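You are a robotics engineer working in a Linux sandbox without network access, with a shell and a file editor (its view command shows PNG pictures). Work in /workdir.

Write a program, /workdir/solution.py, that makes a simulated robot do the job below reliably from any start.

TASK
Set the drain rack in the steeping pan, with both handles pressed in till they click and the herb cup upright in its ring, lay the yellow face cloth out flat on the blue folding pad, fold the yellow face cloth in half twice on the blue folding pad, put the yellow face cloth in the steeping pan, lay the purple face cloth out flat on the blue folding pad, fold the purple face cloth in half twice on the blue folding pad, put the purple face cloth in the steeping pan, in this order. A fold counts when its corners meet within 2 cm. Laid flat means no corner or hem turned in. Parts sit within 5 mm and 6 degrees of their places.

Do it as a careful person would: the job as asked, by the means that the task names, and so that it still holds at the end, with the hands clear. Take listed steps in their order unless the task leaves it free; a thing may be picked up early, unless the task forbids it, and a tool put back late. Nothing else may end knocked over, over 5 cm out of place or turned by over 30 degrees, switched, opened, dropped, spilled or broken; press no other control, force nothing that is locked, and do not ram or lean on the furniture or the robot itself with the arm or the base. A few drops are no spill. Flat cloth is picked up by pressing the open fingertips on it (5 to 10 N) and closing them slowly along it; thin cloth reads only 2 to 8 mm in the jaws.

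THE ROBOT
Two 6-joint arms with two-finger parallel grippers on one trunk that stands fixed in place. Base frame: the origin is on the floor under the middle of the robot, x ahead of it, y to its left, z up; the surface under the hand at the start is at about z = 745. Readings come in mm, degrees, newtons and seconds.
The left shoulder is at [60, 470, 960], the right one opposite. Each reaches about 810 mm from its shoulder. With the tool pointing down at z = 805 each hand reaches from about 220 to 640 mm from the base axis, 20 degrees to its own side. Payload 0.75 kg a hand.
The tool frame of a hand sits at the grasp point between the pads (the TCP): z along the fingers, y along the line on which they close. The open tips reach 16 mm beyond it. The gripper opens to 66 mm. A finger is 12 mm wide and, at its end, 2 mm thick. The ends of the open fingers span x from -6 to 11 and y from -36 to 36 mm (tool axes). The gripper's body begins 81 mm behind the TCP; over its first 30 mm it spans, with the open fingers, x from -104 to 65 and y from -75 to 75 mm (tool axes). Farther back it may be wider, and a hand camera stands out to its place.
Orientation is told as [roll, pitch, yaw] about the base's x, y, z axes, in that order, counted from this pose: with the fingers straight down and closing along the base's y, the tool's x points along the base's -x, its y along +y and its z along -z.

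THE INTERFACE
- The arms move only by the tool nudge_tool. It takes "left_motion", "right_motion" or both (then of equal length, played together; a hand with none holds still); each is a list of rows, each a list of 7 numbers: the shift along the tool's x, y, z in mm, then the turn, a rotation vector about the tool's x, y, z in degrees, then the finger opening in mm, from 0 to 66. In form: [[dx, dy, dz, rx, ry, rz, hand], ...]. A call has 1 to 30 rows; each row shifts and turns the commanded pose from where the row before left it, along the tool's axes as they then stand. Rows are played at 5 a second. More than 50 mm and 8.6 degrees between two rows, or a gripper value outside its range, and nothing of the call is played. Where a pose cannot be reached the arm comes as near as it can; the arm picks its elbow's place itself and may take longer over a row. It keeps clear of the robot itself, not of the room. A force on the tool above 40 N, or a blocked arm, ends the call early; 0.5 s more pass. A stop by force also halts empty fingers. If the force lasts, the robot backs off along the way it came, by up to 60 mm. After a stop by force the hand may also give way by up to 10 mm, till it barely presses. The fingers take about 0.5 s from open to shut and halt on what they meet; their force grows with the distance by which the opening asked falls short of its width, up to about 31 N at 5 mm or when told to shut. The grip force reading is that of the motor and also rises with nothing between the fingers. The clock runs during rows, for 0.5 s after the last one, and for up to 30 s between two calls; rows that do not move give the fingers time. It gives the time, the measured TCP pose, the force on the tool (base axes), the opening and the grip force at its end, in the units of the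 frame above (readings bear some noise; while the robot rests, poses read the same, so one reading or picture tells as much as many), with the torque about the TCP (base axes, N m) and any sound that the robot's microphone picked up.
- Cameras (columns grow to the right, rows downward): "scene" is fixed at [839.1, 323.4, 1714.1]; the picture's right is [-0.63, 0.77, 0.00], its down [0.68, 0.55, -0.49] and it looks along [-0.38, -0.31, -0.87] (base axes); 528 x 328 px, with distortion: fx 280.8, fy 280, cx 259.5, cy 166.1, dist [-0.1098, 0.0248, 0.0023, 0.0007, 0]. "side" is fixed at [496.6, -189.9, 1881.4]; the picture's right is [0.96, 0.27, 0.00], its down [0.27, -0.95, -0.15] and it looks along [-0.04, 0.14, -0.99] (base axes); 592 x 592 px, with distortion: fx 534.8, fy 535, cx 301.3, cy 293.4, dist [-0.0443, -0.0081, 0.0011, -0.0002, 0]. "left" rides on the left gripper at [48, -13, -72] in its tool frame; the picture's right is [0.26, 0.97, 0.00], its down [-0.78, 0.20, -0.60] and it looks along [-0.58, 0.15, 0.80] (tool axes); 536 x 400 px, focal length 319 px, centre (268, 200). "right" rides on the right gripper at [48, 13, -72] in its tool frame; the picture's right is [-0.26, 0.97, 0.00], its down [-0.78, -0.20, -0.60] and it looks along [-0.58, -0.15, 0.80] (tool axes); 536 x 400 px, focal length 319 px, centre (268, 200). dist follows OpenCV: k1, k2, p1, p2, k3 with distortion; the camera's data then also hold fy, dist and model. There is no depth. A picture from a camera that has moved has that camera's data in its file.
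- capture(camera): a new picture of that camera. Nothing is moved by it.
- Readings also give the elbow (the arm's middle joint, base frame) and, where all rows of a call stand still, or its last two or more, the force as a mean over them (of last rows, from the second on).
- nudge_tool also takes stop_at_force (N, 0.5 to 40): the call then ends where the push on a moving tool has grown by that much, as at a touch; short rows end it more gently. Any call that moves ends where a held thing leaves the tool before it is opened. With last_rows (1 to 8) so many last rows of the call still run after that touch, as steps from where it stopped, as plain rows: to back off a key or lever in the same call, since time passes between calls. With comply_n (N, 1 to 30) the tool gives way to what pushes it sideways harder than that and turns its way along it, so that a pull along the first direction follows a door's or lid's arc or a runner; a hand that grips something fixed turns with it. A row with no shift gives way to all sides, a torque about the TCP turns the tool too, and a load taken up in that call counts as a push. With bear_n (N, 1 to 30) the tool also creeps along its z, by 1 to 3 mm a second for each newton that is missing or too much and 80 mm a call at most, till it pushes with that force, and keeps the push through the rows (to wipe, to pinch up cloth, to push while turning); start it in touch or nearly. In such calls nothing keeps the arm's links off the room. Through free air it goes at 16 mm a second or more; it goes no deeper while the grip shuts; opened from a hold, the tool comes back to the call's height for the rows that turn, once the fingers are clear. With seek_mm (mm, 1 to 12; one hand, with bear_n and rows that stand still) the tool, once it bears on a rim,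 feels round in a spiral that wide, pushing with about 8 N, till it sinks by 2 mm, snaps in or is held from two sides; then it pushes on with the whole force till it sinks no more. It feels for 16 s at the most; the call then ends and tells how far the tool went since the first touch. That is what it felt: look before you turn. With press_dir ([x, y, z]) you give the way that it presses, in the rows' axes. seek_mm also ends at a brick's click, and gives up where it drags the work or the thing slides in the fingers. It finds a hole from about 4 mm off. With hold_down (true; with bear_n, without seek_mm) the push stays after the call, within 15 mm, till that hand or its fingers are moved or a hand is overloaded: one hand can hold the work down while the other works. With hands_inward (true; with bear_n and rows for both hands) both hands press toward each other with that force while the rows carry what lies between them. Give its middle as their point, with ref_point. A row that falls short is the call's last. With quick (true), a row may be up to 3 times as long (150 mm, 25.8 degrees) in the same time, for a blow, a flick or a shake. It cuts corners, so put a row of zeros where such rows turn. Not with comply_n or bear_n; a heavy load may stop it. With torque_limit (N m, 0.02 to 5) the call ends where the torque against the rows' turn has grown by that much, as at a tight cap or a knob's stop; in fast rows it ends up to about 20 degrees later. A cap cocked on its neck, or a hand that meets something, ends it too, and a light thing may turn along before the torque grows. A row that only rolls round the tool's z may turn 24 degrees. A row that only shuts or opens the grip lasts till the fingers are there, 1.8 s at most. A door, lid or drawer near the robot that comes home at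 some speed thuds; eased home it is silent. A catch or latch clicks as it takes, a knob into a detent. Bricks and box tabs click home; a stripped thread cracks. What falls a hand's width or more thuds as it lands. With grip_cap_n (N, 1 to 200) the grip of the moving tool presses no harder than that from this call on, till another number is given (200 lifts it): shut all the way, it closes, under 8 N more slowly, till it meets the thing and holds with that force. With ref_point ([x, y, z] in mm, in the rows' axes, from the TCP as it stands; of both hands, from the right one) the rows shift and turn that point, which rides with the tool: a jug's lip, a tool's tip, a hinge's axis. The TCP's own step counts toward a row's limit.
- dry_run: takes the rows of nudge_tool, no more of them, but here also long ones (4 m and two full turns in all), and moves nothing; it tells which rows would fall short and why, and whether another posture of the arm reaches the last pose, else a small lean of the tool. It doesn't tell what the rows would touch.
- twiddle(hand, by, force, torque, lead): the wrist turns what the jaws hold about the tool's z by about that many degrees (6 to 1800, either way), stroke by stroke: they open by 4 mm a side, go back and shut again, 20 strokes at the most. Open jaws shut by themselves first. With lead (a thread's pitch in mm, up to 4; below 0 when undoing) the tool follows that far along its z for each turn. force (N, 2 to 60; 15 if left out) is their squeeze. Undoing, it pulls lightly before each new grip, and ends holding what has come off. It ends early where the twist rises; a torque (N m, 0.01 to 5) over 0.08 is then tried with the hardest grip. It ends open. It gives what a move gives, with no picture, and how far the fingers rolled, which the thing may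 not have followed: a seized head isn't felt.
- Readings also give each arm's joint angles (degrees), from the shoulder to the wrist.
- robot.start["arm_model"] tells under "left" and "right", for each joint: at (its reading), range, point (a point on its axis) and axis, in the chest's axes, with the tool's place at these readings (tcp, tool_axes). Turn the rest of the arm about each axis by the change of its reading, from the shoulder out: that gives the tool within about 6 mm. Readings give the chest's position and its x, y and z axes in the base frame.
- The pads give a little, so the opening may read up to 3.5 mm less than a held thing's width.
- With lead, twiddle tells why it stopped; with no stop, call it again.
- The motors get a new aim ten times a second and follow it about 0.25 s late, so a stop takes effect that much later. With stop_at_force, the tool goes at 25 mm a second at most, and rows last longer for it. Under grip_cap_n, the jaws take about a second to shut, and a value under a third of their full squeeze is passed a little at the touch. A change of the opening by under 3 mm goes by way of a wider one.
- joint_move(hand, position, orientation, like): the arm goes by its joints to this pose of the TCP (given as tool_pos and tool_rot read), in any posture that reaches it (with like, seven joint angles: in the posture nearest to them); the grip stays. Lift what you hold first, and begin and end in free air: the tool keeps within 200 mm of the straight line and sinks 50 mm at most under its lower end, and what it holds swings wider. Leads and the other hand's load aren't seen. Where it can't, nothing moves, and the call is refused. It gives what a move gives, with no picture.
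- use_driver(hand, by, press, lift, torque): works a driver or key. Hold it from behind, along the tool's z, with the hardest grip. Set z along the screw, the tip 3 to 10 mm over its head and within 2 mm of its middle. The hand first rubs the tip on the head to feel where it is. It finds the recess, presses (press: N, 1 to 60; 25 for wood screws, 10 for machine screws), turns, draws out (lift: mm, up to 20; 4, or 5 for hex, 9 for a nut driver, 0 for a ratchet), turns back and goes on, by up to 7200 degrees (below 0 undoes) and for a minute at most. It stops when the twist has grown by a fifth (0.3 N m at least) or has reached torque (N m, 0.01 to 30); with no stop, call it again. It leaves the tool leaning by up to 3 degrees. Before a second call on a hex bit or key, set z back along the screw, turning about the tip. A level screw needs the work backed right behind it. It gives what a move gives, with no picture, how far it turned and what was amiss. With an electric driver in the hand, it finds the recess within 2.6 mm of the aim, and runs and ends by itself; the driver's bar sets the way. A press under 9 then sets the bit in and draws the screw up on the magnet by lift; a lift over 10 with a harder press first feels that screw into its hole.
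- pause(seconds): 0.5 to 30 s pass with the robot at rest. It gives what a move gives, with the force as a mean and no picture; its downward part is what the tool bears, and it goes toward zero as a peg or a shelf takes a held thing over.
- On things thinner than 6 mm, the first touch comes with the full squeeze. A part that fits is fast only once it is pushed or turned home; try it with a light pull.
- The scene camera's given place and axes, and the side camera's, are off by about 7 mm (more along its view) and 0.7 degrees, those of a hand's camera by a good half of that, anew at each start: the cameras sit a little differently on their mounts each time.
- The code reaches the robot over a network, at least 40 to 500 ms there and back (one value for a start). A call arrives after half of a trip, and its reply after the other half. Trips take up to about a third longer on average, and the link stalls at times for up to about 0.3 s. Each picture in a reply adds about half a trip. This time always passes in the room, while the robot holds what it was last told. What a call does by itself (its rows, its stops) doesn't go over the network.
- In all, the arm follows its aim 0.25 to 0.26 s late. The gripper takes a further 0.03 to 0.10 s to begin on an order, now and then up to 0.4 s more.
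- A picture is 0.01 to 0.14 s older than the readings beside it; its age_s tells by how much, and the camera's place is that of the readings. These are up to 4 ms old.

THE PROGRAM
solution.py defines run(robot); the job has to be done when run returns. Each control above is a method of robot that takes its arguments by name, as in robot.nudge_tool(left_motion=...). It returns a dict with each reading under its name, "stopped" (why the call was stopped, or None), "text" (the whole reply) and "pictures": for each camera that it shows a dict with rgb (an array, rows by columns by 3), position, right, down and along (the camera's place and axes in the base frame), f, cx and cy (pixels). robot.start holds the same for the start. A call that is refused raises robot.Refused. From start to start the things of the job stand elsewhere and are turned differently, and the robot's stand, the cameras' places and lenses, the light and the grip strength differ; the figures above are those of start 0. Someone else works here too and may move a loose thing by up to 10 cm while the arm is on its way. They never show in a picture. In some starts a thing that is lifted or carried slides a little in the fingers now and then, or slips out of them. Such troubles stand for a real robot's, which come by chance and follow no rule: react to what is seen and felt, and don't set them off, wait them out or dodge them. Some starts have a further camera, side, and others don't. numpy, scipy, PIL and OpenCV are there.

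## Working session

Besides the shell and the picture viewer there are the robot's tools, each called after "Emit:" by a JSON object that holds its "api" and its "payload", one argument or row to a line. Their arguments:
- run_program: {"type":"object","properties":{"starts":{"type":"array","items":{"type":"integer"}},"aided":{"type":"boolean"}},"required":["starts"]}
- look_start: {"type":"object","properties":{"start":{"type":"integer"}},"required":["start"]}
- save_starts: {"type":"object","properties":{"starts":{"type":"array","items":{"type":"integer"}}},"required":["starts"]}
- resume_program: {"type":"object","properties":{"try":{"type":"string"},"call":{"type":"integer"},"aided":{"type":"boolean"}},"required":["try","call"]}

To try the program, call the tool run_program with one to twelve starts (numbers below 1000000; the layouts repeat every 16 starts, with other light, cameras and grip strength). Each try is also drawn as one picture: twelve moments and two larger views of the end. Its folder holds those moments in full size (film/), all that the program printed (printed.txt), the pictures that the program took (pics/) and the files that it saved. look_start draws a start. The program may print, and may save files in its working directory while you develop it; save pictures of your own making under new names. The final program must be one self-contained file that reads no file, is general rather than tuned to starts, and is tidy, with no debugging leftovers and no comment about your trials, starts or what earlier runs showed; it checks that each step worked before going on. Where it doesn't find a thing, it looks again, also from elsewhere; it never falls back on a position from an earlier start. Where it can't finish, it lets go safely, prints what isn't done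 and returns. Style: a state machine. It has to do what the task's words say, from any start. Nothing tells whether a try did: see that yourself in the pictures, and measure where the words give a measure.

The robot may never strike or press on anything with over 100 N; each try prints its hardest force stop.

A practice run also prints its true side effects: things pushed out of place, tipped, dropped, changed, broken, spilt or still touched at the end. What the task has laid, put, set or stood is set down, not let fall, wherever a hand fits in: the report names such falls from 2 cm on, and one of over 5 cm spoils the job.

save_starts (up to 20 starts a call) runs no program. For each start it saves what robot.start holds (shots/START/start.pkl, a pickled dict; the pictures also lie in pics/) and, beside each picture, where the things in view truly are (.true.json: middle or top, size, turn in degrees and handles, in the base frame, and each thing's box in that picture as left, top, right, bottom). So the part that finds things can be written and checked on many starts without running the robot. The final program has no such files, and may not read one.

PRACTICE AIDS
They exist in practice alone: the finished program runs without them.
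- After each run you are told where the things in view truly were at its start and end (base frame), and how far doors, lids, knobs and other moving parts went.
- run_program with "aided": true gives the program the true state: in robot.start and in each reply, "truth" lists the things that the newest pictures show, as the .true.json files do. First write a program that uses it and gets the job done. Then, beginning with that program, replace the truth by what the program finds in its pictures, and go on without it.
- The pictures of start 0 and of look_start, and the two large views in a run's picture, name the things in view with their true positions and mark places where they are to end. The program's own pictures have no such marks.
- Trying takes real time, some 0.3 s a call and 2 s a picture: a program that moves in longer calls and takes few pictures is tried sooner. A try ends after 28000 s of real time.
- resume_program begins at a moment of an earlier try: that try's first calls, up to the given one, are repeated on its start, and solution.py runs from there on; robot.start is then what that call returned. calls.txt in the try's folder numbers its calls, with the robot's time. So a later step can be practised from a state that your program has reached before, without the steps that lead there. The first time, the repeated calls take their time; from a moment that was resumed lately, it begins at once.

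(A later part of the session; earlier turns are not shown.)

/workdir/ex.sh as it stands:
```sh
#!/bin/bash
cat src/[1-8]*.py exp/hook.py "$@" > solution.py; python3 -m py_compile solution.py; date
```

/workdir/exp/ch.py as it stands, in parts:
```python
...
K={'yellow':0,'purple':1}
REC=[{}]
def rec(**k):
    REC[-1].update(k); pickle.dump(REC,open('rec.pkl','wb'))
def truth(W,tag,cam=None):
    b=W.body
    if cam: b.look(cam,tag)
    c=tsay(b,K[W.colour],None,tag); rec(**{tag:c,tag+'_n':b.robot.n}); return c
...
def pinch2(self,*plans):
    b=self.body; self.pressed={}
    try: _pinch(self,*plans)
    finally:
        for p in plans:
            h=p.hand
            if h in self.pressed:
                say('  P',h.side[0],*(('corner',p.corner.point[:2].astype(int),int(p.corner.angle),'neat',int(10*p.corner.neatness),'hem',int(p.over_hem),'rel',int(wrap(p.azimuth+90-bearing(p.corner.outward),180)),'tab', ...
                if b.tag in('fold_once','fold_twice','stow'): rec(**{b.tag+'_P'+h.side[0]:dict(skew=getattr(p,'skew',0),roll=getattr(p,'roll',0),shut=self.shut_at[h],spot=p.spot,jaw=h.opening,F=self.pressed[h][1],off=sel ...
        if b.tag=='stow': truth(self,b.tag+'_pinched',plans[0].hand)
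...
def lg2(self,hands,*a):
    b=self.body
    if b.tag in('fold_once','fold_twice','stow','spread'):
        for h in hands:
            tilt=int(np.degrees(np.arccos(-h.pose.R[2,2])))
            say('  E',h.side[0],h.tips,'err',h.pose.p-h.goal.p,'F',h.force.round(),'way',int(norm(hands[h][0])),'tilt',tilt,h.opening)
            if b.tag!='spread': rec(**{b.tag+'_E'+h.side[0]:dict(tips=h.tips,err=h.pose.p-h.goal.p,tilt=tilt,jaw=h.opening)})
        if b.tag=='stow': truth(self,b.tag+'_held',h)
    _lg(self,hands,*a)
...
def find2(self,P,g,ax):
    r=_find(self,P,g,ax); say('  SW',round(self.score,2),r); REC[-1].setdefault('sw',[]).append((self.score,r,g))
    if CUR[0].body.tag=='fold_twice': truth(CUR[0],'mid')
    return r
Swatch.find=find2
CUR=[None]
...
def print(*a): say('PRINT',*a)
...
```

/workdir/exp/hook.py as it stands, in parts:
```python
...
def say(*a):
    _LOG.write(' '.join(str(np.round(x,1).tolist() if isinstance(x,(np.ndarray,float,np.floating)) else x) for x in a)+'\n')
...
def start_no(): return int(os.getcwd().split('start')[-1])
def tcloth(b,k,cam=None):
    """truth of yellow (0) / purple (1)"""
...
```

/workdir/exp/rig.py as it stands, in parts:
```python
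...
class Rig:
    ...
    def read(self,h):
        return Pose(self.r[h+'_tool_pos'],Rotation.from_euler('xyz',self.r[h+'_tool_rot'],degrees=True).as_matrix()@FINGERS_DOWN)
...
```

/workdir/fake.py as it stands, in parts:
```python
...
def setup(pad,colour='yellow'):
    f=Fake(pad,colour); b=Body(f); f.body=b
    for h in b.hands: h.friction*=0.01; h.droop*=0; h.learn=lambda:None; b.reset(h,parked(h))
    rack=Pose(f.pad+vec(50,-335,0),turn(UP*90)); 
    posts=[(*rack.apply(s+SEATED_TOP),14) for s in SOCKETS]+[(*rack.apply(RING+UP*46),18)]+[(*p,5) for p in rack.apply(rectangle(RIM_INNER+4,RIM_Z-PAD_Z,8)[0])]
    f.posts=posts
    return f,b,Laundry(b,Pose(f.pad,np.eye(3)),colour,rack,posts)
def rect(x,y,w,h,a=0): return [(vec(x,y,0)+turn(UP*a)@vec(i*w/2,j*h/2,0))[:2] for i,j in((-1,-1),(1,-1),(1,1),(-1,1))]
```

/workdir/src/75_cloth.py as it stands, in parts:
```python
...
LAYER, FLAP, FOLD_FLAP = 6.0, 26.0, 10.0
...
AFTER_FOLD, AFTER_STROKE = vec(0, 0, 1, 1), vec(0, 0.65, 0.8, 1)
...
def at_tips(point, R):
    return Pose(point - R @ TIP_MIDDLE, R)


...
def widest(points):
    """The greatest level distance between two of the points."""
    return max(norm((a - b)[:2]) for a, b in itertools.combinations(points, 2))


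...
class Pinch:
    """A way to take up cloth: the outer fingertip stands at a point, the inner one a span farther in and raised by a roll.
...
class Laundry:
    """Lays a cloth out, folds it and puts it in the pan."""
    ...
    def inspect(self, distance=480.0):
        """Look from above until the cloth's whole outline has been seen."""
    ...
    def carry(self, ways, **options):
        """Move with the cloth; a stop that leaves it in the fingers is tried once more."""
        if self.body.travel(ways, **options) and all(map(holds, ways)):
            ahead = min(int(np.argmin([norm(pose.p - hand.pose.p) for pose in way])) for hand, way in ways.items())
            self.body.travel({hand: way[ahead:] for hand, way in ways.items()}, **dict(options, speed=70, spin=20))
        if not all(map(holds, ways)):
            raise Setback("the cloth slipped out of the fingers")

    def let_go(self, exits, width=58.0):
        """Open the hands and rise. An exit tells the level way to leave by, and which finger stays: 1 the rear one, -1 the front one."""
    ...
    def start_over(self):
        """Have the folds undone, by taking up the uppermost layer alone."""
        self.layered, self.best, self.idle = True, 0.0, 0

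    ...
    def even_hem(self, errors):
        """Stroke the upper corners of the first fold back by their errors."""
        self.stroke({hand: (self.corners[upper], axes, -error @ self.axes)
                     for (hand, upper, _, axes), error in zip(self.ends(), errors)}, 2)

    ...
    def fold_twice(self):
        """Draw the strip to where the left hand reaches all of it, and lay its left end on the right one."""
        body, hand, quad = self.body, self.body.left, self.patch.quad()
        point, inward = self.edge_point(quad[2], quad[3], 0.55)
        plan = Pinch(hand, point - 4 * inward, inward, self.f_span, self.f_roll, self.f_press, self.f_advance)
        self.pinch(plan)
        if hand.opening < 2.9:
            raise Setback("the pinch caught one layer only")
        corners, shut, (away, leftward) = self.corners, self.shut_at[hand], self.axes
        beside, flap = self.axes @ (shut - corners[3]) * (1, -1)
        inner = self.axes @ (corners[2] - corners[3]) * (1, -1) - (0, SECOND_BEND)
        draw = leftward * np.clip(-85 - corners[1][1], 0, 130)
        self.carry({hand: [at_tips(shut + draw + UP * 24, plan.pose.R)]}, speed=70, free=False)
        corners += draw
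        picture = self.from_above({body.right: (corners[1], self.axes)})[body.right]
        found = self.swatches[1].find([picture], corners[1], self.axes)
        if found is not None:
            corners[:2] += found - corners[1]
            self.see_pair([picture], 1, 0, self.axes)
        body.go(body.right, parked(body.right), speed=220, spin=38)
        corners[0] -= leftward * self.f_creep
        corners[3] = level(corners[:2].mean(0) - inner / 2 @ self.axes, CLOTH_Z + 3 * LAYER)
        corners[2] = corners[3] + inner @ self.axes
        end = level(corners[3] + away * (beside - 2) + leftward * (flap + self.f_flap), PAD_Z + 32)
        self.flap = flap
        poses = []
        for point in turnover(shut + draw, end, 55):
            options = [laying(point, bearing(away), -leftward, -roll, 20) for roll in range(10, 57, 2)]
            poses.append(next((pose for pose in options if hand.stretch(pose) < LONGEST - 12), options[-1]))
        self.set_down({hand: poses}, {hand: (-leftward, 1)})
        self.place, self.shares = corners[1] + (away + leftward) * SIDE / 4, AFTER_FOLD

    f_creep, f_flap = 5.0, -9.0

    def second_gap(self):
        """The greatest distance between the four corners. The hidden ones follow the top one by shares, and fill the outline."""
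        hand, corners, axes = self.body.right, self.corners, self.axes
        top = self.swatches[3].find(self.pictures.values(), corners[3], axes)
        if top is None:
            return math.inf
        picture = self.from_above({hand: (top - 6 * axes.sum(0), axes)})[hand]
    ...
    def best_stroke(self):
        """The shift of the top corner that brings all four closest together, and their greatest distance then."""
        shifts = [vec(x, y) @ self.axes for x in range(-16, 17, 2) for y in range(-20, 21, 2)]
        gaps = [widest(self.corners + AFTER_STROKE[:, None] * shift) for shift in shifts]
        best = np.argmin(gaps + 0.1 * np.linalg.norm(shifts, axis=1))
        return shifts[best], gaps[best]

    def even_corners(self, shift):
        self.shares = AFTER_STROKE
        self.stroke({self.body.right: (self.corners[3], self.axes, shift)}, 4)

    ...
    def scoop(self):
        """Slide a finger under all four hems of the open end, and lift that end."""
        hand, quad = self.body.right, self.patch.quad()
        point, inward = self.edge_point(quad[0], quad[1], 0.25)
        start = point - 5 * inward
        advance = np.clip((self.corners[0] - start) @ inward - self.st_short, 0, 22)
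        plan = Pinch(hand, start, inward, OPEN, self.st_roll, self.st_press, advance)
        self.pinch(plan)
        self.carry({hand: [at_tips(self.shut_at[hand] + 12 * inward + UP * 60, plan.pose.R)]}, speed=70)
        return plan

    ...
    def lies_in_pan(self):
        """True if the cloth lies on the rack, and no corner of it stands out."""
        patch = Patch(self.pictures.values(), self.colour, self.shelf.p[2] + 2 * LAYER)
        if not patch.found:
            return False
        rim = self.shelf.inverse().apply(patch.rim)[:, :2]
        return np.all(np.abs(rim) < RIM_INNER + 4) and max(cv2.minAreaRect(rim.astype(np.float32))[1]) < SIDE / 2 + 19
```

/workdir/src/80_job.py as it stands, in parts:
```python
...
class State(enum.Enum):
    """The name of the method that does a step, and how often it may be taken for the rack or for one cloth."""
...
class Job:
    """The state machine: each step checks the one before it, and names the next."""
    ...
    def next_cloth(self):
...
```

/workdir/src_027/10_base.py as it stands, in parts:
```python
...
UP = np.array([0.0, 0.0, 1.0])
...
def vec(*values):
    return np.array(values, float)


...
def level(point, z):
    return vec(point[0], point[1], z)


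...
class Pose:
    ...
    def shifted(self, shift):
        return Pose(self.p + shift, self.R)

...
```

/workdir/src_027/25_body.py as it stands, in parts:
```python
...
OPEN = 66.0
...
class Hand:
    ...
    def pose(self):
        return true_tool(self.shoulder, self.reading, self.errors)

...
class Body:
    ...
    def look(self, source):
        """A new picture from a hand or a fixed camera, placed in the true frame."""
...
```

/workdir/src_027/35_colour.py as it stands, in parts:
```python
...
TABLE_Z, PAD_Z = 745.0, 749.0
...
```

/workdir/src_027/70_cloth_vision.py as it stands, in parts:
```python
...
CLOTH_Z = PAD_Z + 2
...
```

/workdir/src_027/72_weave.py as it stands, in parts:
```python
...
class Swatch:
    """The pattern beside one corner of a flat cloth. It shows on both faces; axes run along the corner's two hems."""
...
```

```bash
cd /workdir && python3 - <<'E'
p='src/75_cloth.py'; s=open(p).read()
def rep(a,b,cnt=1):
    global s
    assert s.count(a)>=1,a
    s=s.replace(a,b,cnt)
rep("beside, flap = self.axes @ (shut - corners[3]) * (1, -1)","beside = away @ (shut - corners[3])")
rep("leftward * (flap + self.f_flap), PAD_Z + 32)\n        self.flap = flap","leftward * self.f_flap, PAD_Z + 32)")
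rep("f_creep, f_flap = 5.0, -9.0","f_creep, f_flap = 5.0, 11.0")
rep("""        plan = Pinch(hand, start, inward, OPEN,""","""        self.shares = AFTER_STROKE
        plan = Pinch(hand, start, inward, OPEN,""")
open(p,'w').write(s)
p='exp/ch.py'; s=open(p).read()
rep("""        if b.tag=='stow': truth(self,b.tag+'_held',h)""","""        if b.tag in('stow','fold_twice'): truth(self,b.tag+'_held',h)""")
rep("""    if CUR[0].body.tag=='fold_twice': truth(CUR[0],'mid')
""","")
rep("""say('  SW',round(self.score,2),r); ""","""say('  SW',round(self.score,2),r) if self.score<.4 else 0; """)
rep("""rec(**{b.tag+'_P'+h.side[0]:dict(skew""","""rec(**{b.tag+'_P'+h.side[0]:dict(adv=p.advance,skew""")
open(p,'w').write(s)
E
cat > exp/c10.py <<'E'
DICE=np.random.default_rng(start_no() if 'start' in os.getcwd() else 0)
pick=lambda c:c[DICE.integers(len(c))]
Laundry.cap=(200,12)[DICE.integers(2) if 'start' not in os.getcwd() else start_no()%2]
def variant(W):
    v=dict(st_roll=pick((22,27)),st_press=pick((3.5,6)),st_short=pick((10,4)),st_still=pick((0,.4))); v['st_lay']=v['st_roll']-pick((0,10))
    v['f_span'],v['f_roll'],v['f_press'],v['f_advance'],v['f_flap']=pick(((54,32,5,0,11),(54,32,5,6,14),(54,32,7,3,13),(66,24,5,0,14)))
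    v['cap']=W.cap; W.__dict__.update(v); return v
def tc(W):
    t=tcloth(W.body,K[W.colour])
    return None if t is None or getattr(W,'ix',None) is None else np.array(t['own_corners'])[W.ix]-W.off
def note(W,kind,**k):
    c=tc(W); REC[-1].setdefault('ev',[]).append(dict(kind=kind,n=W.body.robot.n,true=c,est=W.corners.copy(),axes=W.axes,**k)); rec()
    if c is not None: say('  N',kind,'err',(W.corners-c)[:,:2].round().astype(int),'true',(c-c[0])[1:,:2].round().astype(int),'wide',int(widest(c)),int(widest(W.corners)))
def after(name,f):
    g=getattr(Laundry,name)
    def h(W,*a):
        r=g(W,*a); f(W,r,*a); return r
    setattr(Laundry,name,h)
after('learn_corners',lambda W,r:note(W,'flat'))
after('first_gaps',lambda W,r:note(W,'hem',r=r))
after('second_gap',lambda W,r:note(W,'stack',r=r))
after('see_pair',lambda W,r,*a:note(W,'mid') if W.body.tag=='fold_twice' else 0)
_stroke=Laundry.stroke
def stroke2(W,S,layers):
    v=dict(k_press=3,k_inset=vec(32,32)) if layers==2 else dict(k_press=pick((1.5,3.5)),k_inset=vec(*pick(((32,32),(70,30),(108,30),(70,75)))))
    W.__dict__.update(v); W.stroked={}
    try: _stroke(W,S,layers)
    finally:
        for h,L in W.stroked.items(): say('  K',h.side[0],v,'want',S[h][2][:2],'z',L[0][0][2]-PAD_Z,*[x for p,F in L for x in((p-L[0][0]).round(),F.round())])
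        REC[-1].setdefault('ev',[]).append(dict(kind='stroke',layers=layers,v=v,**{h.side[0]:dict(want=S[h][2],path=L) for h,L in W.stroked.items()})); rec()
Laundry.stroke=stroke2
def scooped(W,plan):
    h=W.body.right; W.body.look(h,'lifted'); note(W,'scoop',shut=W.shut_at[h],jaw=h.opening,adv=plan.advance,spot=plan.spot,inward=plan.inward,v=(W.st_roll,W.st_press,W.st_short,W.st_still),tips=h.tips)
after('scoop',scooped)
def trial(W):
    h=W.body.right; W.body.tag='trial'; old=W.st_short,W.st_press; W.st_short,W.st_press=pick(((40,2.5),(40,2.5),(0,3.5)))
    try:
        if W.st_short==40:
            ep=W.edge_point; W.edge_point=lambda *a:(lambda p,i:(p-7*i,i))(*ep(*a))
        plan=W.scoop()
    finally: W.st_short,W.st_press=old; W.__dict__.pop('edge_point',None)
    W.carry({h:[at_tips(W.shut_at[h]+UP*9,plan.pose.R)]},speed=60,free=False); W.let_go({h:(-20*W.st_still*plan.inward,W.st_still)},62)
def even_corners(J):
    W=J.laundry; W.inspect(350); gap=W.second_gap(); c=tc(W)
    if c is None or widest(c)>50: return J.start_over('fold 2 failed')
    W.corners=c.copy(); W.corners[3,2]=CLOTH_Z+3*LAYER
    e=level(c[2]+c[3]-c[0]-c[1],0)/2; J.strokes+=1
    if J.strokes<=2 and (J.strokes==1 or widest(c)>15):
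        if np.abs(e).max()<6: e=e+level(DICE.uniform(-8,8,2),0)
        W.even_corners(-e); return State.EVEN_CORNERS
    if J.strokes<10 and W.colour=='yellow':
        J.strokes=10; trial(W); return State.EVEN_CORNERS
    return State.STOW
def check_cloth(J):
    W=J.laundry; W.inspect(400); ok=W.lies_in_pan(); W.shares=np.ones(4)
    note(W,'pan0',ok=ok); W.corners[3,2]=W.shelf.p[2]+3.5*LAYER; W.second_gap(); say('  PAN',ok)
    J.colours.pop(0); return J.next_cloth()
Job.even_corners,Job.check_cloth=even_corners,check_cloth
LIMIT=2500
E
cat > tmp/f2.py <<'E'
from dev import *
for f in sorted(glob.glob('/workdir/src/[2-9]*.py')): exec(open(f).read())
from fake import *
import time,dv
Swatch.find=lambda s,P,g,ax:g
for pad in((495,5),(445,55),(445,-95)):
    f,b,W=setup(pad); px,py=pad; my=py+np.clip(15-py,0,25); nx=np.clip(300,px-169,px-155); W.shelf=W.shelf.shifted(UP*10)
    def do(name,poly,fn,d=480):
        f.poly=poly; W.place=vec(*np.mean(poly,0),749); n=f.n
        try: f.stat={}; W.inspect(d); t1=f.t; k=f.n-n; r=fn()
        except Setback as e: print('SETBACK',e); r=None
        print(pad,name,k,len(W.patch.unseen),f'{f.t-t1:.0f}s',{k:(v[0],v[1]-n) for k,v in f.stat.items()},r if r is None else np.round(r).tolist())
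    do('fold1',rect(nx+137,my,275,275,0),W.fold_once)
    do('gaps',rect(nx+69,my,137,275,0),W.first_gaps,350)
    do('even',rect(nx+69,my,137,275,0),lambda:W.even_hem(vec(10,5,12,-4).reshape(2,2)),350)
    do('fold2',rect(nx+69,my,137,275,0),W.fold_twice,350); y=W.corners[1][1]+70
    do('gap2',rect(nx+69,y,137,140,0),W.second_gap,350); print(W.corners.round(),W.best_stroke())
    do('even2',rect(nx+69,y,137,140,0),lambda:W.even_corners(vec(3,-10,0)),350)
    W.st_roll=W.st_lay=27; W.st_still=.4; W.st_short=-6
    do('stow',rect(nx+69,y,137,140,0),W.stow,350)
    do('pan',rect(px+50,py-335,137,140,0),lambda:(W.lies_in_pan(),W.second_gap()),400)
E
timeout 500 ./py tmp/f2.py
```

```text
(495, 5) fold1 1 0 27s {'gap': (68, 11), 'margin': (-1, 11), 'clear': (-5, 8)} None
(495, 5) gaps 1 0 4s {'gap': (80, 1), 'margin': (22, 1), 'clear': (67, 2)} [[0.0, 0.0], [-1.0, -0.0]]
(495, 5) even 1 0 9s {'gap': (12, 2), 'margin': (28, 6), 'clear': (13, 6)} None
(495, 5) fold2 1 0 28s {'gap': (45, 1), 'margin': (-6, 12), 'clear': (-4, 6)} None
(495, 5) gap2 1 0 3s {'gap': (94, 2), 'margin': (24, 1), 'clear': (91, 2)} 8.0
[[327. -84. 751.]
 [327. -84. 762.]
 [327. -84. 769.]
 [326. -76. 769.]] (array([ 2.01, -6.  ,  0.  ]), 6.430829127850058)
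(495, 5) even2 1 0 9s {'gap': (94, 1), 'margin': (37, 1), 'clear': (26, 6)} None
(495, 5) stow 1 0 29s {'gap': (135, 1), 'margin': (-7, 7), 'clear': (-4, 13)} None
(495, 5) pan 3 0 3s {'gap': (559, 1), 'margin': (32, 4), 'clear': (62, 4)} [1.0, 13.0]
(445, 55) fold1 1 1 28s {'gap': (70, 11), 'margin': (-7, 11), 'clear': (-5, 8)} None
(445, 55) gaps 1 0 4s {'gap': (82, 1), 'margin': (20, 1), 'clear': (67, 2)} [[-1.0, -0.0], [-1.0, 0.0]]
(445, 55) even 1 0 9s {'gap': (9, 2), 'margin': (21, 6), 'clear': (13, 6)} None
(445, 55) fold2 1 0 28s {'gap': (40, 1), 'margin': (-9, 12), 'clear': (-3, 6)} None
(445, 55) gap2 1 0 3s {'gap': (84, 2), 'margin': (27, 1), 'clear': (74, 2)} 8.0
[[291. -82. 751.]
 [291. -82. 762.]
 [291. -82. 769.]
 [290. -74. 769.]] (array([ 0., -8.,  0.]), 6.41950153828161)
(445, 55) even2 1 0 9s {'gap': (84, 1), 'margin': (35, 6), 'clear': (26, 6)} None
(445, 55) stow 1 0 29s {'gap': (118, 1), 'margin': (-11, 6), 'clear': (-5, 13)} None
(445, 55) pan 3 0 3s {'gap': (509, 1), 'margin': (30, 1), 'clear': (62, 4)} [1.0, 13.0]
(445, -95) fold1 1 2 28s {'gap': (70, 11), 'margin': (-10, 11), 'clear': (-5, 8)} None
(445, -95) gaps 1 0 4s {'gap': (80, 1), 'margin': (19, 1), 'clear': (69, 2)} [[-1.0, -0.0], [0.0, 0.0]]
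(445, -95) even 1 0 9s {'gap': (9, 2), 'margin': (19, 6), 'clear': (13, 6)} None
(445, -95) fold2 1 0 29s {'gap': (40, 1), 'margin': (-10, 5), 'clear': (-4, 6)} None
(445, -95) gap2 1 0 3s {'gap': (85, 2), 'margin': (25, 1), 'clear': (99, 1)} 8.0
[[290. -84. 751.]
 [290. -84. 762.]
 [290. -84. 769.]
 [289. -76. 769.]] (array([ 2.01, -6.  ,  0.  ]), 6.510893649193723)
(445, -95) even2 1 0 9s {'gap': (85, 1), 'margin': (35, 6), 'clear': (25, 6)} None
(445, -95) stow 1 0 31s {'gap': (118, 1), 'margin': (-11, 7), 'clear': (-5, 14)} None
(445, -95) pan 3 0 2s {'gap': (640, 1), 'margin': (29, 2), 'clear': (61, 4)} [1.0, 13.0]
```

```bash
cd /workdir && ./ex.sh exp/ch.py exp/c10.py
```

```text
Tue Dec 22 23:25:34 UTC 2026
```

Emit:
{"api": "run_program", "payload": {
  "starts": [84,85,86,87,88,89,90,91,92,93,94,95],
  "aided": true
}}

```text
start 84: the program ran to its end; ended at 1256 s after 641 calls; force stops 5, the hardest at 45 N; side effects: none; picture: runs/028_start84/film.png
truly, at the start (base frame, mm): drain rack middle [541.0, 38.0, 763.0], turned 91.0 degrees; herb cup middle [281.0, -345.0, 774.0], turned 6.0 degrees; lifting handle middle [325.0, -45.0, 782.0], turned 17.0 degrees; lifting handle middle [394.0, -106.0, 782.0], turned 43.0 degrees; face cloth middle [352.0, 362.0, 770.0], its own corners [[312.0, 420.0, 748.0], [305.0, 314.0, 748.0], [451.0, 307.0, 748.0], [314.0, 449.0, 779.0]], 27% lying open; blue folding pad top [445.0, 55.0, 749.0], turned 90.0 degrees; pan top [495.0, -280.0, 749.0], turned -90.0 degrees; face cloth middle [590.0, 467.0, 766.0], its own corners [[614.0, 468.0, 748.0], [577.0, 385.0, 783.0], [680.0, 530.0, 748.0], [572.0, 582.0, 748.0]], 33% lying open; steeping pan middle [495.0, -280.0, 770.0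], turned -90.0 degrees
truly, at the end (base frame, mm): drain rack middle [496.0, -281.0, 765.0], turned 90.0 degrees; herb cup middle [612.0, -214.0, 787.0], turned -19.0 degrees; lifting handle middle [616.0, -280.0, 797.0], turned -22.0 degrees; lifting handle middle [376.0, -281.0, 797.0], turned 49.0 degrees; face cloth middle [481.0, -266.0, 771.0], its own corners [[413.0, -328.0, 764.0], [414.0, -302.0, 761.0], [399.0, -307.0, 775.0], [413.0, -333.0, 769.0]], 28% lying open; blue folding pad top [445.0, 55.0, 749.0], turned 90.0 degrees; pan top [496.0, -280.0, 749.0], turned 90.0 degrees; face cloth middle [337.0, 77.0, 756.0], its own corners [[261.0, 202.0, 756.0], [270.0, -72.0, 761.0], [289.0, -57.0, 752.0], [286.0, 220.0, 758.0]], 54% lying open; steeping pan middle [496.0, -280.0, 770.0], turned -90.0 degrees

start 85: the program ran to its end; ended at 1138 s after 590 calls; force stops 0; side effects: none; picture: runs/028_start85/film.png
truly, at the start (base frame, mm): drain rack middle [495.0, -19.0, 765.0], turned -170.0 degrees; herb cup middle [335.0, -359.0, 774.0], turned 25.0 degrees; lifting handle middle [438.0, -505.0, 778.0], turned -41.0 degrees; lifting handle middle [319.0, -211.0, 778.0], turned 40.0 degrees; face cloth middle [377.0, 390.0, 770.0], its own corners [[334.0, 445.0, 748.0], [365.0, 339.0, 748.0], [476.0, 351.0, 751.0], [317.0, 459.0, 752.0]], 26% lying open; blue folding pad top [495.0, 5.0, 749.0], turned 90.0 degrees; pan top [545.0, -330.0, 749.0], turned -90.0 degrees; face cloth middle [692.0, 393.0, 765.0], its own corners [[720.0, 381.0, 748.0], [682.0, 299.0, 784.0], [776.0, 481.0, 748.0], [682.0, 503.0, 748.0]], 34% lying open; steeping pan middle [545.0, -330.0, 770.0], turned -90.0 degrees
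truly, at the end (base frame, mm): drain rack middle [547.0, -328.0, 765.0], turned 90.0 degrees; herb cup middle [662.0, -262.0, 787.0], turned 21.0 degrees; lifting handle middle [667.0, -328.0, 797.0], turned -52.0 degrees; lifting handle middle [427.0, -328.0, 797.0], turned -68.0 degrees; face cloth middle [526.0, -308.0, 772.0], its own corners [[463.0, -379.0, 761.0], [482.0, -358.0, 761.0], [469.0, -383.0, 772.0], [462.0, -388.0, 765.0]], 27% lying open; blue folding pad top [495.0, 5.0, 749.0], turned 90.0 degrees; face cloth middle [522.0, -318.0, 798.0], its own corners [[475.0, -392.0, 781.0], [481.0, -397.0, 783.0], [469.0, -387.0, 794.0], [474.0, -389.0, 773.0]], 25% lying open; steeping pan middle [546.0, -330.0, 770.0], turned -90.0 degrees

start 86: the program ran to its end; ended at 802 s after 470 calls; force stops 0; side effects: none; picture: runs/028_start86/film.png
truly, at the start (base frame, mm): drain rack middle [514.0, 58.0, 765.0], turned 53.0 degrees; herb cup middle [341.0, -360.0, 774.0], turned -153.0 degrees; lifting handle middle [316.0, -169.0, 782.0], turned 50.0 degrees; lifting handle middle [432.0, -161.0, 782.0], turned 131.0 degrees; face cloth middle [421.0, 380.0, 768.0], its own corners [[399.0, 448.0, 748.0], [368.0, 348.0, 748.0], [508.0, 316.0, 748.0], [401.0, 477.0, 766.0]], 26% lying open; blue folding pad top [495.0, 5.0, 749.0], turned 90.0 degrees; pan top [545.0, -330.0, 749.0], turned -90.0 degrees; face cloth middle [613.0, 414.0, 764.0], its own corners [[645.0, 408.0, 748.0], [568.0, 334.0, 748.0], [660.0, 512.0, 771.0], [640.0, 532.0, 748.0]], 27% lying open; steeping pan middle [545.0, -330.0, 770.0], turned -90.0 degrees
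truly, at the end (base frame, mm): drain rack middle [547.0, -330.0, 765.0], turned 90.0 degrees; herb cup middle [663.0, -264.0, 787.0], turned -97.0 degrees; lifting handle middle [667.0, -330.0, 797.0], turned -17.0 degrees; lifting handle middle [427.0, -330.0, 797.0], turned 156.0 degrees; face cloth middle [532.0, -310.0, 770.0], its own corners [[477.0, -386.0, 761.0], [463.0, -395.0, 764.0], [469.0, -378.0, 772.0], [444.0, -300.0, 764.0]], 31% lying open; blue folding pad top [495.0, 5.0, 749.0], turned 90.0 degrees; face cloth middle [530.0, -312.0, 796.0], its own corners [[474.0, -375.0, 778.0], [468.0, -378.0, 800.0], [477.0, -384.0, 789.0], [480.0, -390.0, 781.0]], 26% lying open; steeping pan middle [547.0, -330.0, 770.0], turned -90.0 degrees

start 87: the program ran to its end; ended at 956 s after 539 calls; force stops 0; side effects: none; picture: runs/028_start87/film.png
truly, at the start (base frame, mm): drain rack middle [542.0, 1.0, 765.0], turned -56.0 degrees; herb cup middle [356.0, -447.0, 774.0], turned 145.0 degrees; lifting handle middle [340.0, -242.0, 781.0], turned -90.0 degrees; lifting handle middle [300.0, -358.0, 778.0], turned -45.0 degrees; face cloth middle [395.0, 323.0, 771.0], its own corners [[347.0, 375.0, 748.0], [371.0, 263.0, 748.0], [494.0, 292.0, 750.0], [338.0, 397.0, 757.0]], 25% lying open; blue folding pad top [495.0, 5.0, 749.0], turned 90.0 degrees; pan top [545.0, -330.0, 749.0], turned -90.0 degrees; face cloth middle [654.0, 362.0, 767.0], its own corners [[685.0, 355.0, 748.0], [606.0, 286.0, 748.0], [660.0, 458.0, 774.0], [672.0, 504.0, 748.0]], 26% lying open; steeping pan middle [545.0, -330.0, 770.0], turned -90.0 degrees
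truly, at the end (base frame, mm): drain rack middle [553.0, -329.0, 765.0], turned -90.0 degrees; herb cup middle [437.0, -396.0, 787.0], turned 156.0 degrees; lifting handle middle [433.0, -330.0, 797.0], turned -117.0 degrees; lifting handle middle [673.0, -328.0, 797.0], turned -97.0 degrees; face cloth middle [537.0, -297.0, 772.0], its own corners [[471.0, -357.0, 773.0], [482.0, -335.0, 761.0], [470.0, -363.0, 761.0], [466.0, -361.0, 766.0]], 26% lying open; blue folding pad top [495.0, 5.0, 749.0], turned 90.0 degrees; face cloth middle [530.0, -312.0, 800.0], its own corners [[484.0, -385.0, 766.0], [493.0, -372.0, 773.0], [478.0, -369.0, 790.0], [482.0, -385.0, 778.0]], 25% lying open; steeping pan middle [551.0, -329.0, 770.0], turned -90.0 degrees

start 88: the program ran to its end; ended at 1256 s after 596 calls; force stops 2, the hardest at 40 N; side effects: none; picture: runs/028_start88/film.png
truly, at the start (base frame, mm): drain rack middle [463.0, 12.0, 765.0], turned 60.0 degrees; herb cup middle [293.0, -409.0, 774.0], turned 89.0 degrees; lifting handle middle [401.0, -191.0, 782.0], turned -95.0 degrees; lifting handle middle [306.0, -200.0, 782.0], turned -43.0 degrees; face cloth middle [339.0, 313.0, 770.0], its own corners [[289.0, 364.0, 748.0], [301.0, 255.0, 748.0], [436.0, 289.0, 748.0], [285.0, 394.0, 771.0]], 26% lying open; blue folding pad top [445.0, -45.0, 749.0], turned 90.0 degrees; pan top [495.0, -380.0, 749.0], turned -90.0 degrees; face cloth middle [634.0, 342.0, 767.0], its own corners [[657.0, 325.0, 748.0], [570.0, 283.0, 753.0], [753.0, 373.0, 748.0], [680.0, 447.0, 748.0]], 32% lying open; steeping pan middle [495.0, -380.0, 770.0], turned -90.0 degrees
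truly, at the end (base frame, mm): drain rack middle [496.0, -385.0, 765.0], turned 91.0 degrees; herb cup middle [611.0, -318.0, 787.0], turned -179.0 degrees; lifting handle middle [376.0, -387.0, 797.0], turned -63.0 degrees; lifting handle middle [616.0, -384.0, 797.0], turned -81.0 degrees; face cloth middle [481.0, -390.0, 774.0], its own corners [[431.0, -445.0, 761.0], [423.0, -469.0, 761.0], [425.0, -463.0, 768.0], [424.0, -456.0, 776.0]], 26% lying open; blue folding pad top [445.0, -45.0, 749.0], turned 90.0 degrees; pan top [494.0, -386.0, 749.0], turned 91.0 degrees; face cloth middle [338.0, -10.0, 755.0], its own corners [[281.0, 129.0, 754.0], [281.0, -143.0, 752.0], [275.0, -153.0, 760.0], [254.0, 120.0, 759.0]], 53% lying open; steeping pan middle [494.0, -386.0, 770.0], turned -89.0 degrees

start 89: the program ran to its end; ended at 1161 s after 675 calls; force stops 3, the hardest at 42 N; side effects: none; picture: runs/028_start89/film.png
truly, at the start (base frame, mm): drain rack middle [571.0, 18.0, 765.0], turned 62.0 degrees; herb cup middle [338.0, -388.0, 774.0], turned 169.0 degrees; lifting handle middle [314.0, -289.0, 778.0], turned 95.0 degrees; lifting handle middle [348.0, -80.0, 782.0], turned -83.0 degrees; face cloth middle [391.0, 384.0, 770.0], its own corners [[364.0, 448.0, 748.0], [351.0, 344.0, 748.0], [475.0, 318.0, 749.0], [362.0, 477.0, 775.0]], 25% lying open; blue folding pad top [495.0, 5.0, 749.0], turned 90.0 degrees; pan top [545.0, -330.0, 749.0], turned -90.0 degrees; face cloth middle [653.0, 368.0, 765.0], its own corners [[678.0, 359.0, 748.0], [592.0, 303.0, 763.0], [766.0, 412.0, 748.0], [663.0, 517.0, 748.0]], 37% lying open; steeping pan middle [545.0, -330.0, 770.0], turned -90.0 degrees
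truly, at the end (base frame, mm): drain rack middle [549.0, -329.0, 765.0], turned 90.0 degrees; herb cup middle [664.0, -262.0, 787.0], turned 171.0 degrees; lifting handle middle [669.0, -328.0, 797.0], turned 32.0 degrees; lifting handle middle [429.0, -330.0, 797.0], turned -87.0 degrees; face cloth middle [533.0, -313.0, 772.0], its own corners [[480.0, -392.0, 761.0], [481.0, -361.0, 761.0], [475.0, -379.0, 774.0], [466.0, -388.0, 761.0]], 27% lying open; blue folding pad top [495.0, 5.0, 749.0], turned 90.0 degrees; face cloth middle [530.0, -312.0, 802.0], its own corners [[476.0, -363.0, 785.0], [475.0, -375.0, 787.0], [483.0, -381.0, 781.0], [472.0, -374.0, 801.0]], 25% lying open; steeping pan middle [548.0, -329.0, 770.0], turned -90.0 degrees

start 90: the program ran to its end; ended at 1278 s after 577 calls; force stops 4, the hardest at 41 N; side effects: none; picture: runs/028_start90/film.png
truly, at the start (base frame, mm): drain rack middle [490.0, 86.0, 765.0], turned -64.0 degrees; herb cup middle [290.0, -399.0, 774.0], turned -92.0 degrees; lifting handle middle [418.0, -123.0, 782.0], turned 97.0 degrees; lifting handle middle [276.0, -318.0, 778.0], turned 0.0 degrees; face cloth middle [334.0, 428.0, 767.0], its own corners [[317.0, 503.0, 748.0], [275.0, 410.0, 748.0], [411.0, 364.0, 748.0], [375.0, 509.0, 774.0]], 27% lying open; blue folding pad top [445.0, 55.0, 749.0], turned 90.0 degrees; pan top [495.0, -280.0, 749.0], turned -90.0 degrees; face cloth middle [527.0, 419.0, 765.0], its own corners [[560.0, 419.0, 750.0], [487.0, 339.0, 748.0], [606.0, 483.0, 791.0], [517.0, 560.0, 752.0]], 30% lying open; steeping pan middle [495.0, -280.0, 770.0], turned -90.0 degrees
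truly, at the end (base frame, mm): drain rack middle [497.0, -280.0, 765.0], turned -90.0 degrees; herb cup middle [382.0, -346.0, 787.0], turned -119.0 degrees; lifting handle middle [377.0, -280.0, 797.0], turned 53.0 degrees; lifting handle middle [617.0, -280.0, 797.0], turned -46.0 degrees; face cloth middle [487.0, -265.0, 771.0], its own corners [[432.0, -342.0, 761.0], [424.0, -344.0, 768.0], [434.0, -341.0, 773.0], [434.0, -318.0, 761.0]], 27% lying open; blue folding pad top [445.0, 55.0, 749.0], turned 90.0 degrees; face cloth middle [483.0, -261.0, 799.0], its own corners [[422.0, -318.0, 821.0], [439.0, -308.0, 782.0], [434.0, -316.0, 784.0], [421.0, -329.0, 796.0]], 25% lying open; steeping pan middle [496.0, -280.0, 770.0], turned -90.0 degrees

start 91: the program ran to its end; ended at 909 s after 503 calls; force stops 5, the hardest at 55 N; side effects: none; picture: runs/028_start91/film.png
truly, at the start (base frame, mm): drain rack middle [531.0, 6.0, 765.0], turned -77.0 degrees; herb cup middle [291.0, -415.0, 774.0], turned -80.0 degrees; lifting handle middle [300.0, -499.0, 778.0], turned -178.0 degrees; lifting handle middle [310.0, -92.0, 782.0], turned 87.0 degrees; face cloth middle [366.0, 316.0, 768.0], its own corners [[355.0, 387.0, 748.0], [311.0, 295.0, 748.0], [446.0, 229.0, 748.0], [362.0, 413.0, 760.0]], 26% lying open; blue folding pad top [445.0, 5.0, 749.0], turned 90.0 degrees; pan top [495.0, -330.0, 749.0], turned -90.0 degrees; face cloth middle [570.0, 427.0, 762.0], its own corners [[590.0, 400.0, 748.0], [516.0, 340.0, 769.0], [690.0, 421.0, 748.0], [605.0, 543.0, 748.0]], 41% lying open; steeping pan middle [495.0, -330.0, 770.0], turned -90.0 degrees
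truly, at the end (base frame, mm): drain rack middle [498.0, -331.0, 765.0], turned -90.0 degrees; herb cup middle [382.0, -398.0, 787.0], turned -21.0 degrees; lifting handle middle [618.0, -331.0, 797.0], turned -176.0 degrees; lifting handle middle [378.0, -332.0, 797.0], turned 73.0 degrees; face cloth middle [481.0, -318.0, 772.0], its own corners [[415.0, -388.0, 761.0], [434.0, -376.0, 761.0], [414.0, -376.0, 776.0], [413.0, -392.0, 766.0]], 27% lying open; blue folding pad top [445.0, 5.0, 749.0], turned 90.0 degrees; face cloth middle [477.0, -311.0, 799.0], its own corners [[417.0, -372.0, 783.0], [423.0, -378.0, 803.0], [427.0, -386.0, 795.0], [434.0, -390.0, 788.0]], 26% lying open; steeping pan middle [496.0, -330.0, 770.0], turned -90.0 degrees

start 92: the program ran to its end; ended at 986 s after 558 calls; force stops 11, the hardest at 47 N; side effects: none; picture: runs/028_start92/film.png
truly, at the start (base frame, mm): drain rack middle [432.0, 72.0, 765.0], turned 105.0 degrees; herb cup middle [296.0, -360.0, 774.0], turned -133.0 degrees; lifting handle middle [407.0, -106.0, 782.0], turned -128.0 degrees; lifting handle middle [312.0, -290.0, 778.0], turned -147.0 degrees; face cloth middle [351.0, 424.0, 768.0], its own corners [[304.0, 478.0, 748.0], [333.0, 374.0, 748.0], [439.0, 377.0, 748.0], [343.0, 536.0, 756.0]], 26% lying open; blue folding pad top [445.0, 55.0, 749.0], turned 90.0 degrees; pan top [495.0, -280.0, 749.0], turned -90.0 degrees; face cloth middle [590.0, 448.0, 765.0], its own corners [[619.0, 444.0, 748.0], [532.0, 375.0, 750.0], [705.0, 493.0, 748.0], [597.0, 592.0, 748.0]], 34% lying open; steeping pan middle [495.0, -280.0, 770.0], turned -90.0 degrees
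truly, at the end (base frame, mm): drain rack middle [499.0, -280.0, 765.0], turned 90.0 degrees; herb cup middle [615.0, -214.0, 787.0], turned -73.0 degrees; lifting handle middle [379.0, -280.0, 797.0], turned -124.0 degrees; lifting handle middle [619.0, -280.0, 797.0], turned -145.0 degrees; face cloth middle [491.0, -261.0, 770.0], its own corners [[422.0, -334.0, 768.0], [440.0, -334.0, 772.0], [399.0, -246.0, 764.0], [431.0, -347.0, 765.0]], 30% lying open; blue folding pad top [445.0, 55.0, 749.0], turned 90.0 degrees; face cloth middle [488.0, -273.0, 795.0], its own corners [[446.0, -356.0, 770.0], [431.0, -333.0, 778.0], [442.0, -346.0, 795.0], [435.0, -350.0, 774.0]], 26% lying open; steeping pan middle [497.0, -280.0, 770.0], turned -90.0 degrees

start 93: the program ran to its end; ended at 781 s after 468 calls; force stops 4, the hardest at 44 N; side effects: none; picture: runs/028_start93/film.png
truly, at the start (base frame, mm): drain rack middle [499.0, -21.0, 765.0], turned -58.0 degrees; herb cup middle [297.0, -490.0, 774.0], turned -50.0 degrees; lifting handle middle [291.0, -430.0, 778.0], turned 173.0 degrees; lifting handle middle [296.0, -230.0, 782.0], turned -176.0 degrees; face cloth middle [368.0, 309.0, 769.0], its own corners [[355.0, 379.0, 748.0], [298.0, 300.0, 754.0], [441.0, 213.0, 748.0], [344.0, 397.0, 769.0]], 24% lying open; blue folding pad top [445.0, -45.0, 749.0], turned 90.0 degrees; pan top [495.0, -380.0, 749.0], turned -90.0 degrees; face cloth middle [620.0, 349.0, 767.0], its own corners [[650.0, 352.0, 748.0], [591.0, 257.0, 755.0], [615.0, 443.0, 778.0], [593.0, 486.0, 752.0]], 27% lying open; steeping pan middle [495.0, -380.0, 770.0], turned -90.0 degrees
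truly, at the end (base frame, mm): drain rack middle [500.0, -380.0, 765.0], turned -90.0 degrees; herb cup middle [385.0, -446.0, 787.0], turned -51.0 degrees; lifting handle middle [620.0, -381.0, 797.0], turned 129.0 degrees; lifting handle middle [380.0, -380.0, 797.0], turned 156.0 degrees; face cloth middle [486.0, -371.0, 771.0], its own corners [[418.0, -435.0, 767.0], [422.0, -433.0, 773.0], [428.0, -413.0, 761.0], [423.0, -450.0, 761.0]], 28% lying open; blue folding pad top [445.0, -45.0, 749.0], turned 90.0 degrees; face cloth middle [486.0, -369.0, 798.0], its own corners [[432.0, -450.0, 773.0], [422.0, -413.0, 783.0], [418.0, -429.0, 796.0], [419.0, -428.0, 785.0]], 27% lying open; steeping pan middle [498.0, -379.0, 770.0], turned -90.0 degrees

start 94: the program ran to its end; ended at 1067 s after 618 calls; force stops 0; side effects: none; picture: runs/028_start94/film.png
truly, at the start (base frame, mm): drain rack middle [467.0, 56.0, 765.0], turned -46.0 degrees; herb cup middle [336.0, -340.0, 774.0], turned 66.0 degrees; lifting handle middle [316.0, -203.0, 778.0], turned -58.0 degrees; lifting handle middle [407.0, -178.0, 782.0], turned -11.0 degrees; face cloth middle [425.0, 333.0, 768.0], its own corners [[389.0, 389.0, 748.0], [380.0, 283.0, 748.0], [521.0, 293.0, 748.0], [357.0, 394.0, 748.0]], 26% lying open; blue folding pad top [495.0, 5.0, 749.0], turned 90.0 degrees; pan top [545.0, -330.0, 749.0], turned -90.0 degrees; face cloth middle [635.0, 369.0, 766.0], its own corners [[656.0, 363.0, 748.0], [571.0, 307.0, 758.0], [752.0, 406.0, 748.0], [654.0, 513.0, 751.0]], 35% lying open; steeping pan middle [545.0, -330.0, 770.0], turned -90.0 degrees
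truly, at the end (base frame, mm): drain rack middle [548.0, -328.0, 765.0], turned -90.0 degrees; herb cup middle [432.0, -394.0, 787.0], turned 96.0 degrees; lifting handle middle [668.0, -328.0, 797.0], turned -120.0 degrees; lifting handle middle [428.0, -328.0, 797.0], turned -82.0 degrees; face cloth middle [536.0, -309.0, 772.0], its own corners [[471.0, -383.0, 770.0], [479.0, -388.0, 768.0], [488.0, -374.0, 761.0], [484.0, -377.0, 778.0]], 26% lying open; blue folding pad top [495.0, 5.0, 749.0], turned 90.0 degrees; face cloth middle [525.0, -309.0, 798.0], its own corners [[466.0, -357.0, 779.0], [475.0, -392.0, 783.0], [470.0, -383.0, 789.0], [478.0, -379.0, 799.0]], 26% lying open; steeping pan middle [547.0, -330.0, 770.0], turned -90.0 degrees

start 95: the program ran to its end; ended at 915 s after 506 calls; force stops 1, the hardest at 54 N; side effects: none; picture: runs/028_start95/film.png
truly, at the start (base frame, mm): drain rack middle [424.0, 49.0, 765.0], turned 173.0 degrees; herb cup middle [308.0, -393.0, 774.0], turned 81.0 degrees; lifting handle middle [412.0, -147.0, 782.0], turned 129.0 degrees; lifting handle middle [300.0, -280.0, 778.0], turned -45.0 degrees; face cloth middle [418.0, 383.0, 771.0], its own corners [[401.0, 454.0, 748.0], [349.0, 374.0, 750.0], [488.0, 284.0, 748.0], [410.0, 470.0, 791.0]], 24% lying open; blue folding pad top [495.0, 5.0, 749.0], turned 90.0 degrees; pan top [545.0, -330.0, 749.0], turned -90.0 degrees; face cloth middle [651.0, 405.0, 766.0], its own corners [[685.0, 407.0, 748.0], [617.0, 325.0, 749.0], [639.0, 499.0, 776.0], [648.0, 545.0, 751.0]], 26% lying open; steeping pan middle [545.0, -330.0, 770.0], turned -90.0 degrees
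truly, at the end (base frame, mm): drain rack middle [548.0, -329.0, 765.0], turned 90.0 degrees; herb cup middle [665.0, -263.0, 787.0], turned 83.0 degrees; lifting handle middle [428.0, -328.0, 797.0], turned 52.0 degrees; lifting handle middle [668.0, -329.0, 797.0], turned -110.0 degrees; face cloth middle [535.0, -323.0, 771.0], its own corners [[463.0, -388.0, 766.0], [473.0, -386.0, 776.0], [493.0, -389.0, 761.0], [472.0, -402.0, 763.0]], 27% lying open; blue folding pad top [495.0, 5.0, 749.0], turned 90.0 degrees; face cloth middle [532.0, -319.0, 798.0], its own corners [[486.0, -399.0, 788.0], [478.0, -386.0, 783.0], [484.0, -393.0, 803.0], [478.0, -403.0, 789.0]], 26% lying open; steeping pan middle [546.0, -330.0, 770.0], turned -90.0 degrees
```

```bash
cd /workdir; for d in runs/028_*; do echo "== ${d#runs/028_} $(grep -c '> hang' $d/dev.log)h $(grep -c '> spread' $d/dev.log)s"; grep -E 'PRINT|Traceback|Error|TIME UP' $d/dev.log | cut -c7-90 | sort | uniq -c | sort -rn | head -6; done
```

```text
== start84 6h 10s
      2 The purple cloth is opened again: fold 2 failed
      1 P
      1 Not done: folding the purple cloth and putting it in the pan
      1 FOLD_TWICE: the pinch caught no cloth
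== start85 8h 9s
== start86 3h 4s
== start87 2h 4s
      1 LAY_OUT: the pinch caught no cloth
      1 FIT_CUP: the herb cup did not go home in its hole
== start88 5h 12s
      1 The purple cloth is opened again: the first fold failed
      1 P
      1 Not done: folding the purple cloth and putting it in the pan
      1 FOLD_TWICE: the pinch caught one layer only
      1 FIT_HANDLE: the handle was moved
== start89 5h 8s
      1 The yellow cloth is opened again: the first fold failed
      1 The yellow cloth is opened again: fold 2 failed
== start90 5h 6s
      1 The yellow cloth is opened again: fold 2 failed
== start91 6h 5s
      1 LAY_OUT: the cloth slipped out of the fingers
== start92 3h 4s
      5 FOLD_TWICE: the pinch caught one layer only
== start93 4h 3s
== start94 5h 9s
      1 The purple cloth is opened again: the first fold failed
== start95 3h 5s
      1 LAY_OUT: the pinch caught no cloth
      1 LAY_OUT: the cloth slipped out of the fingers
```

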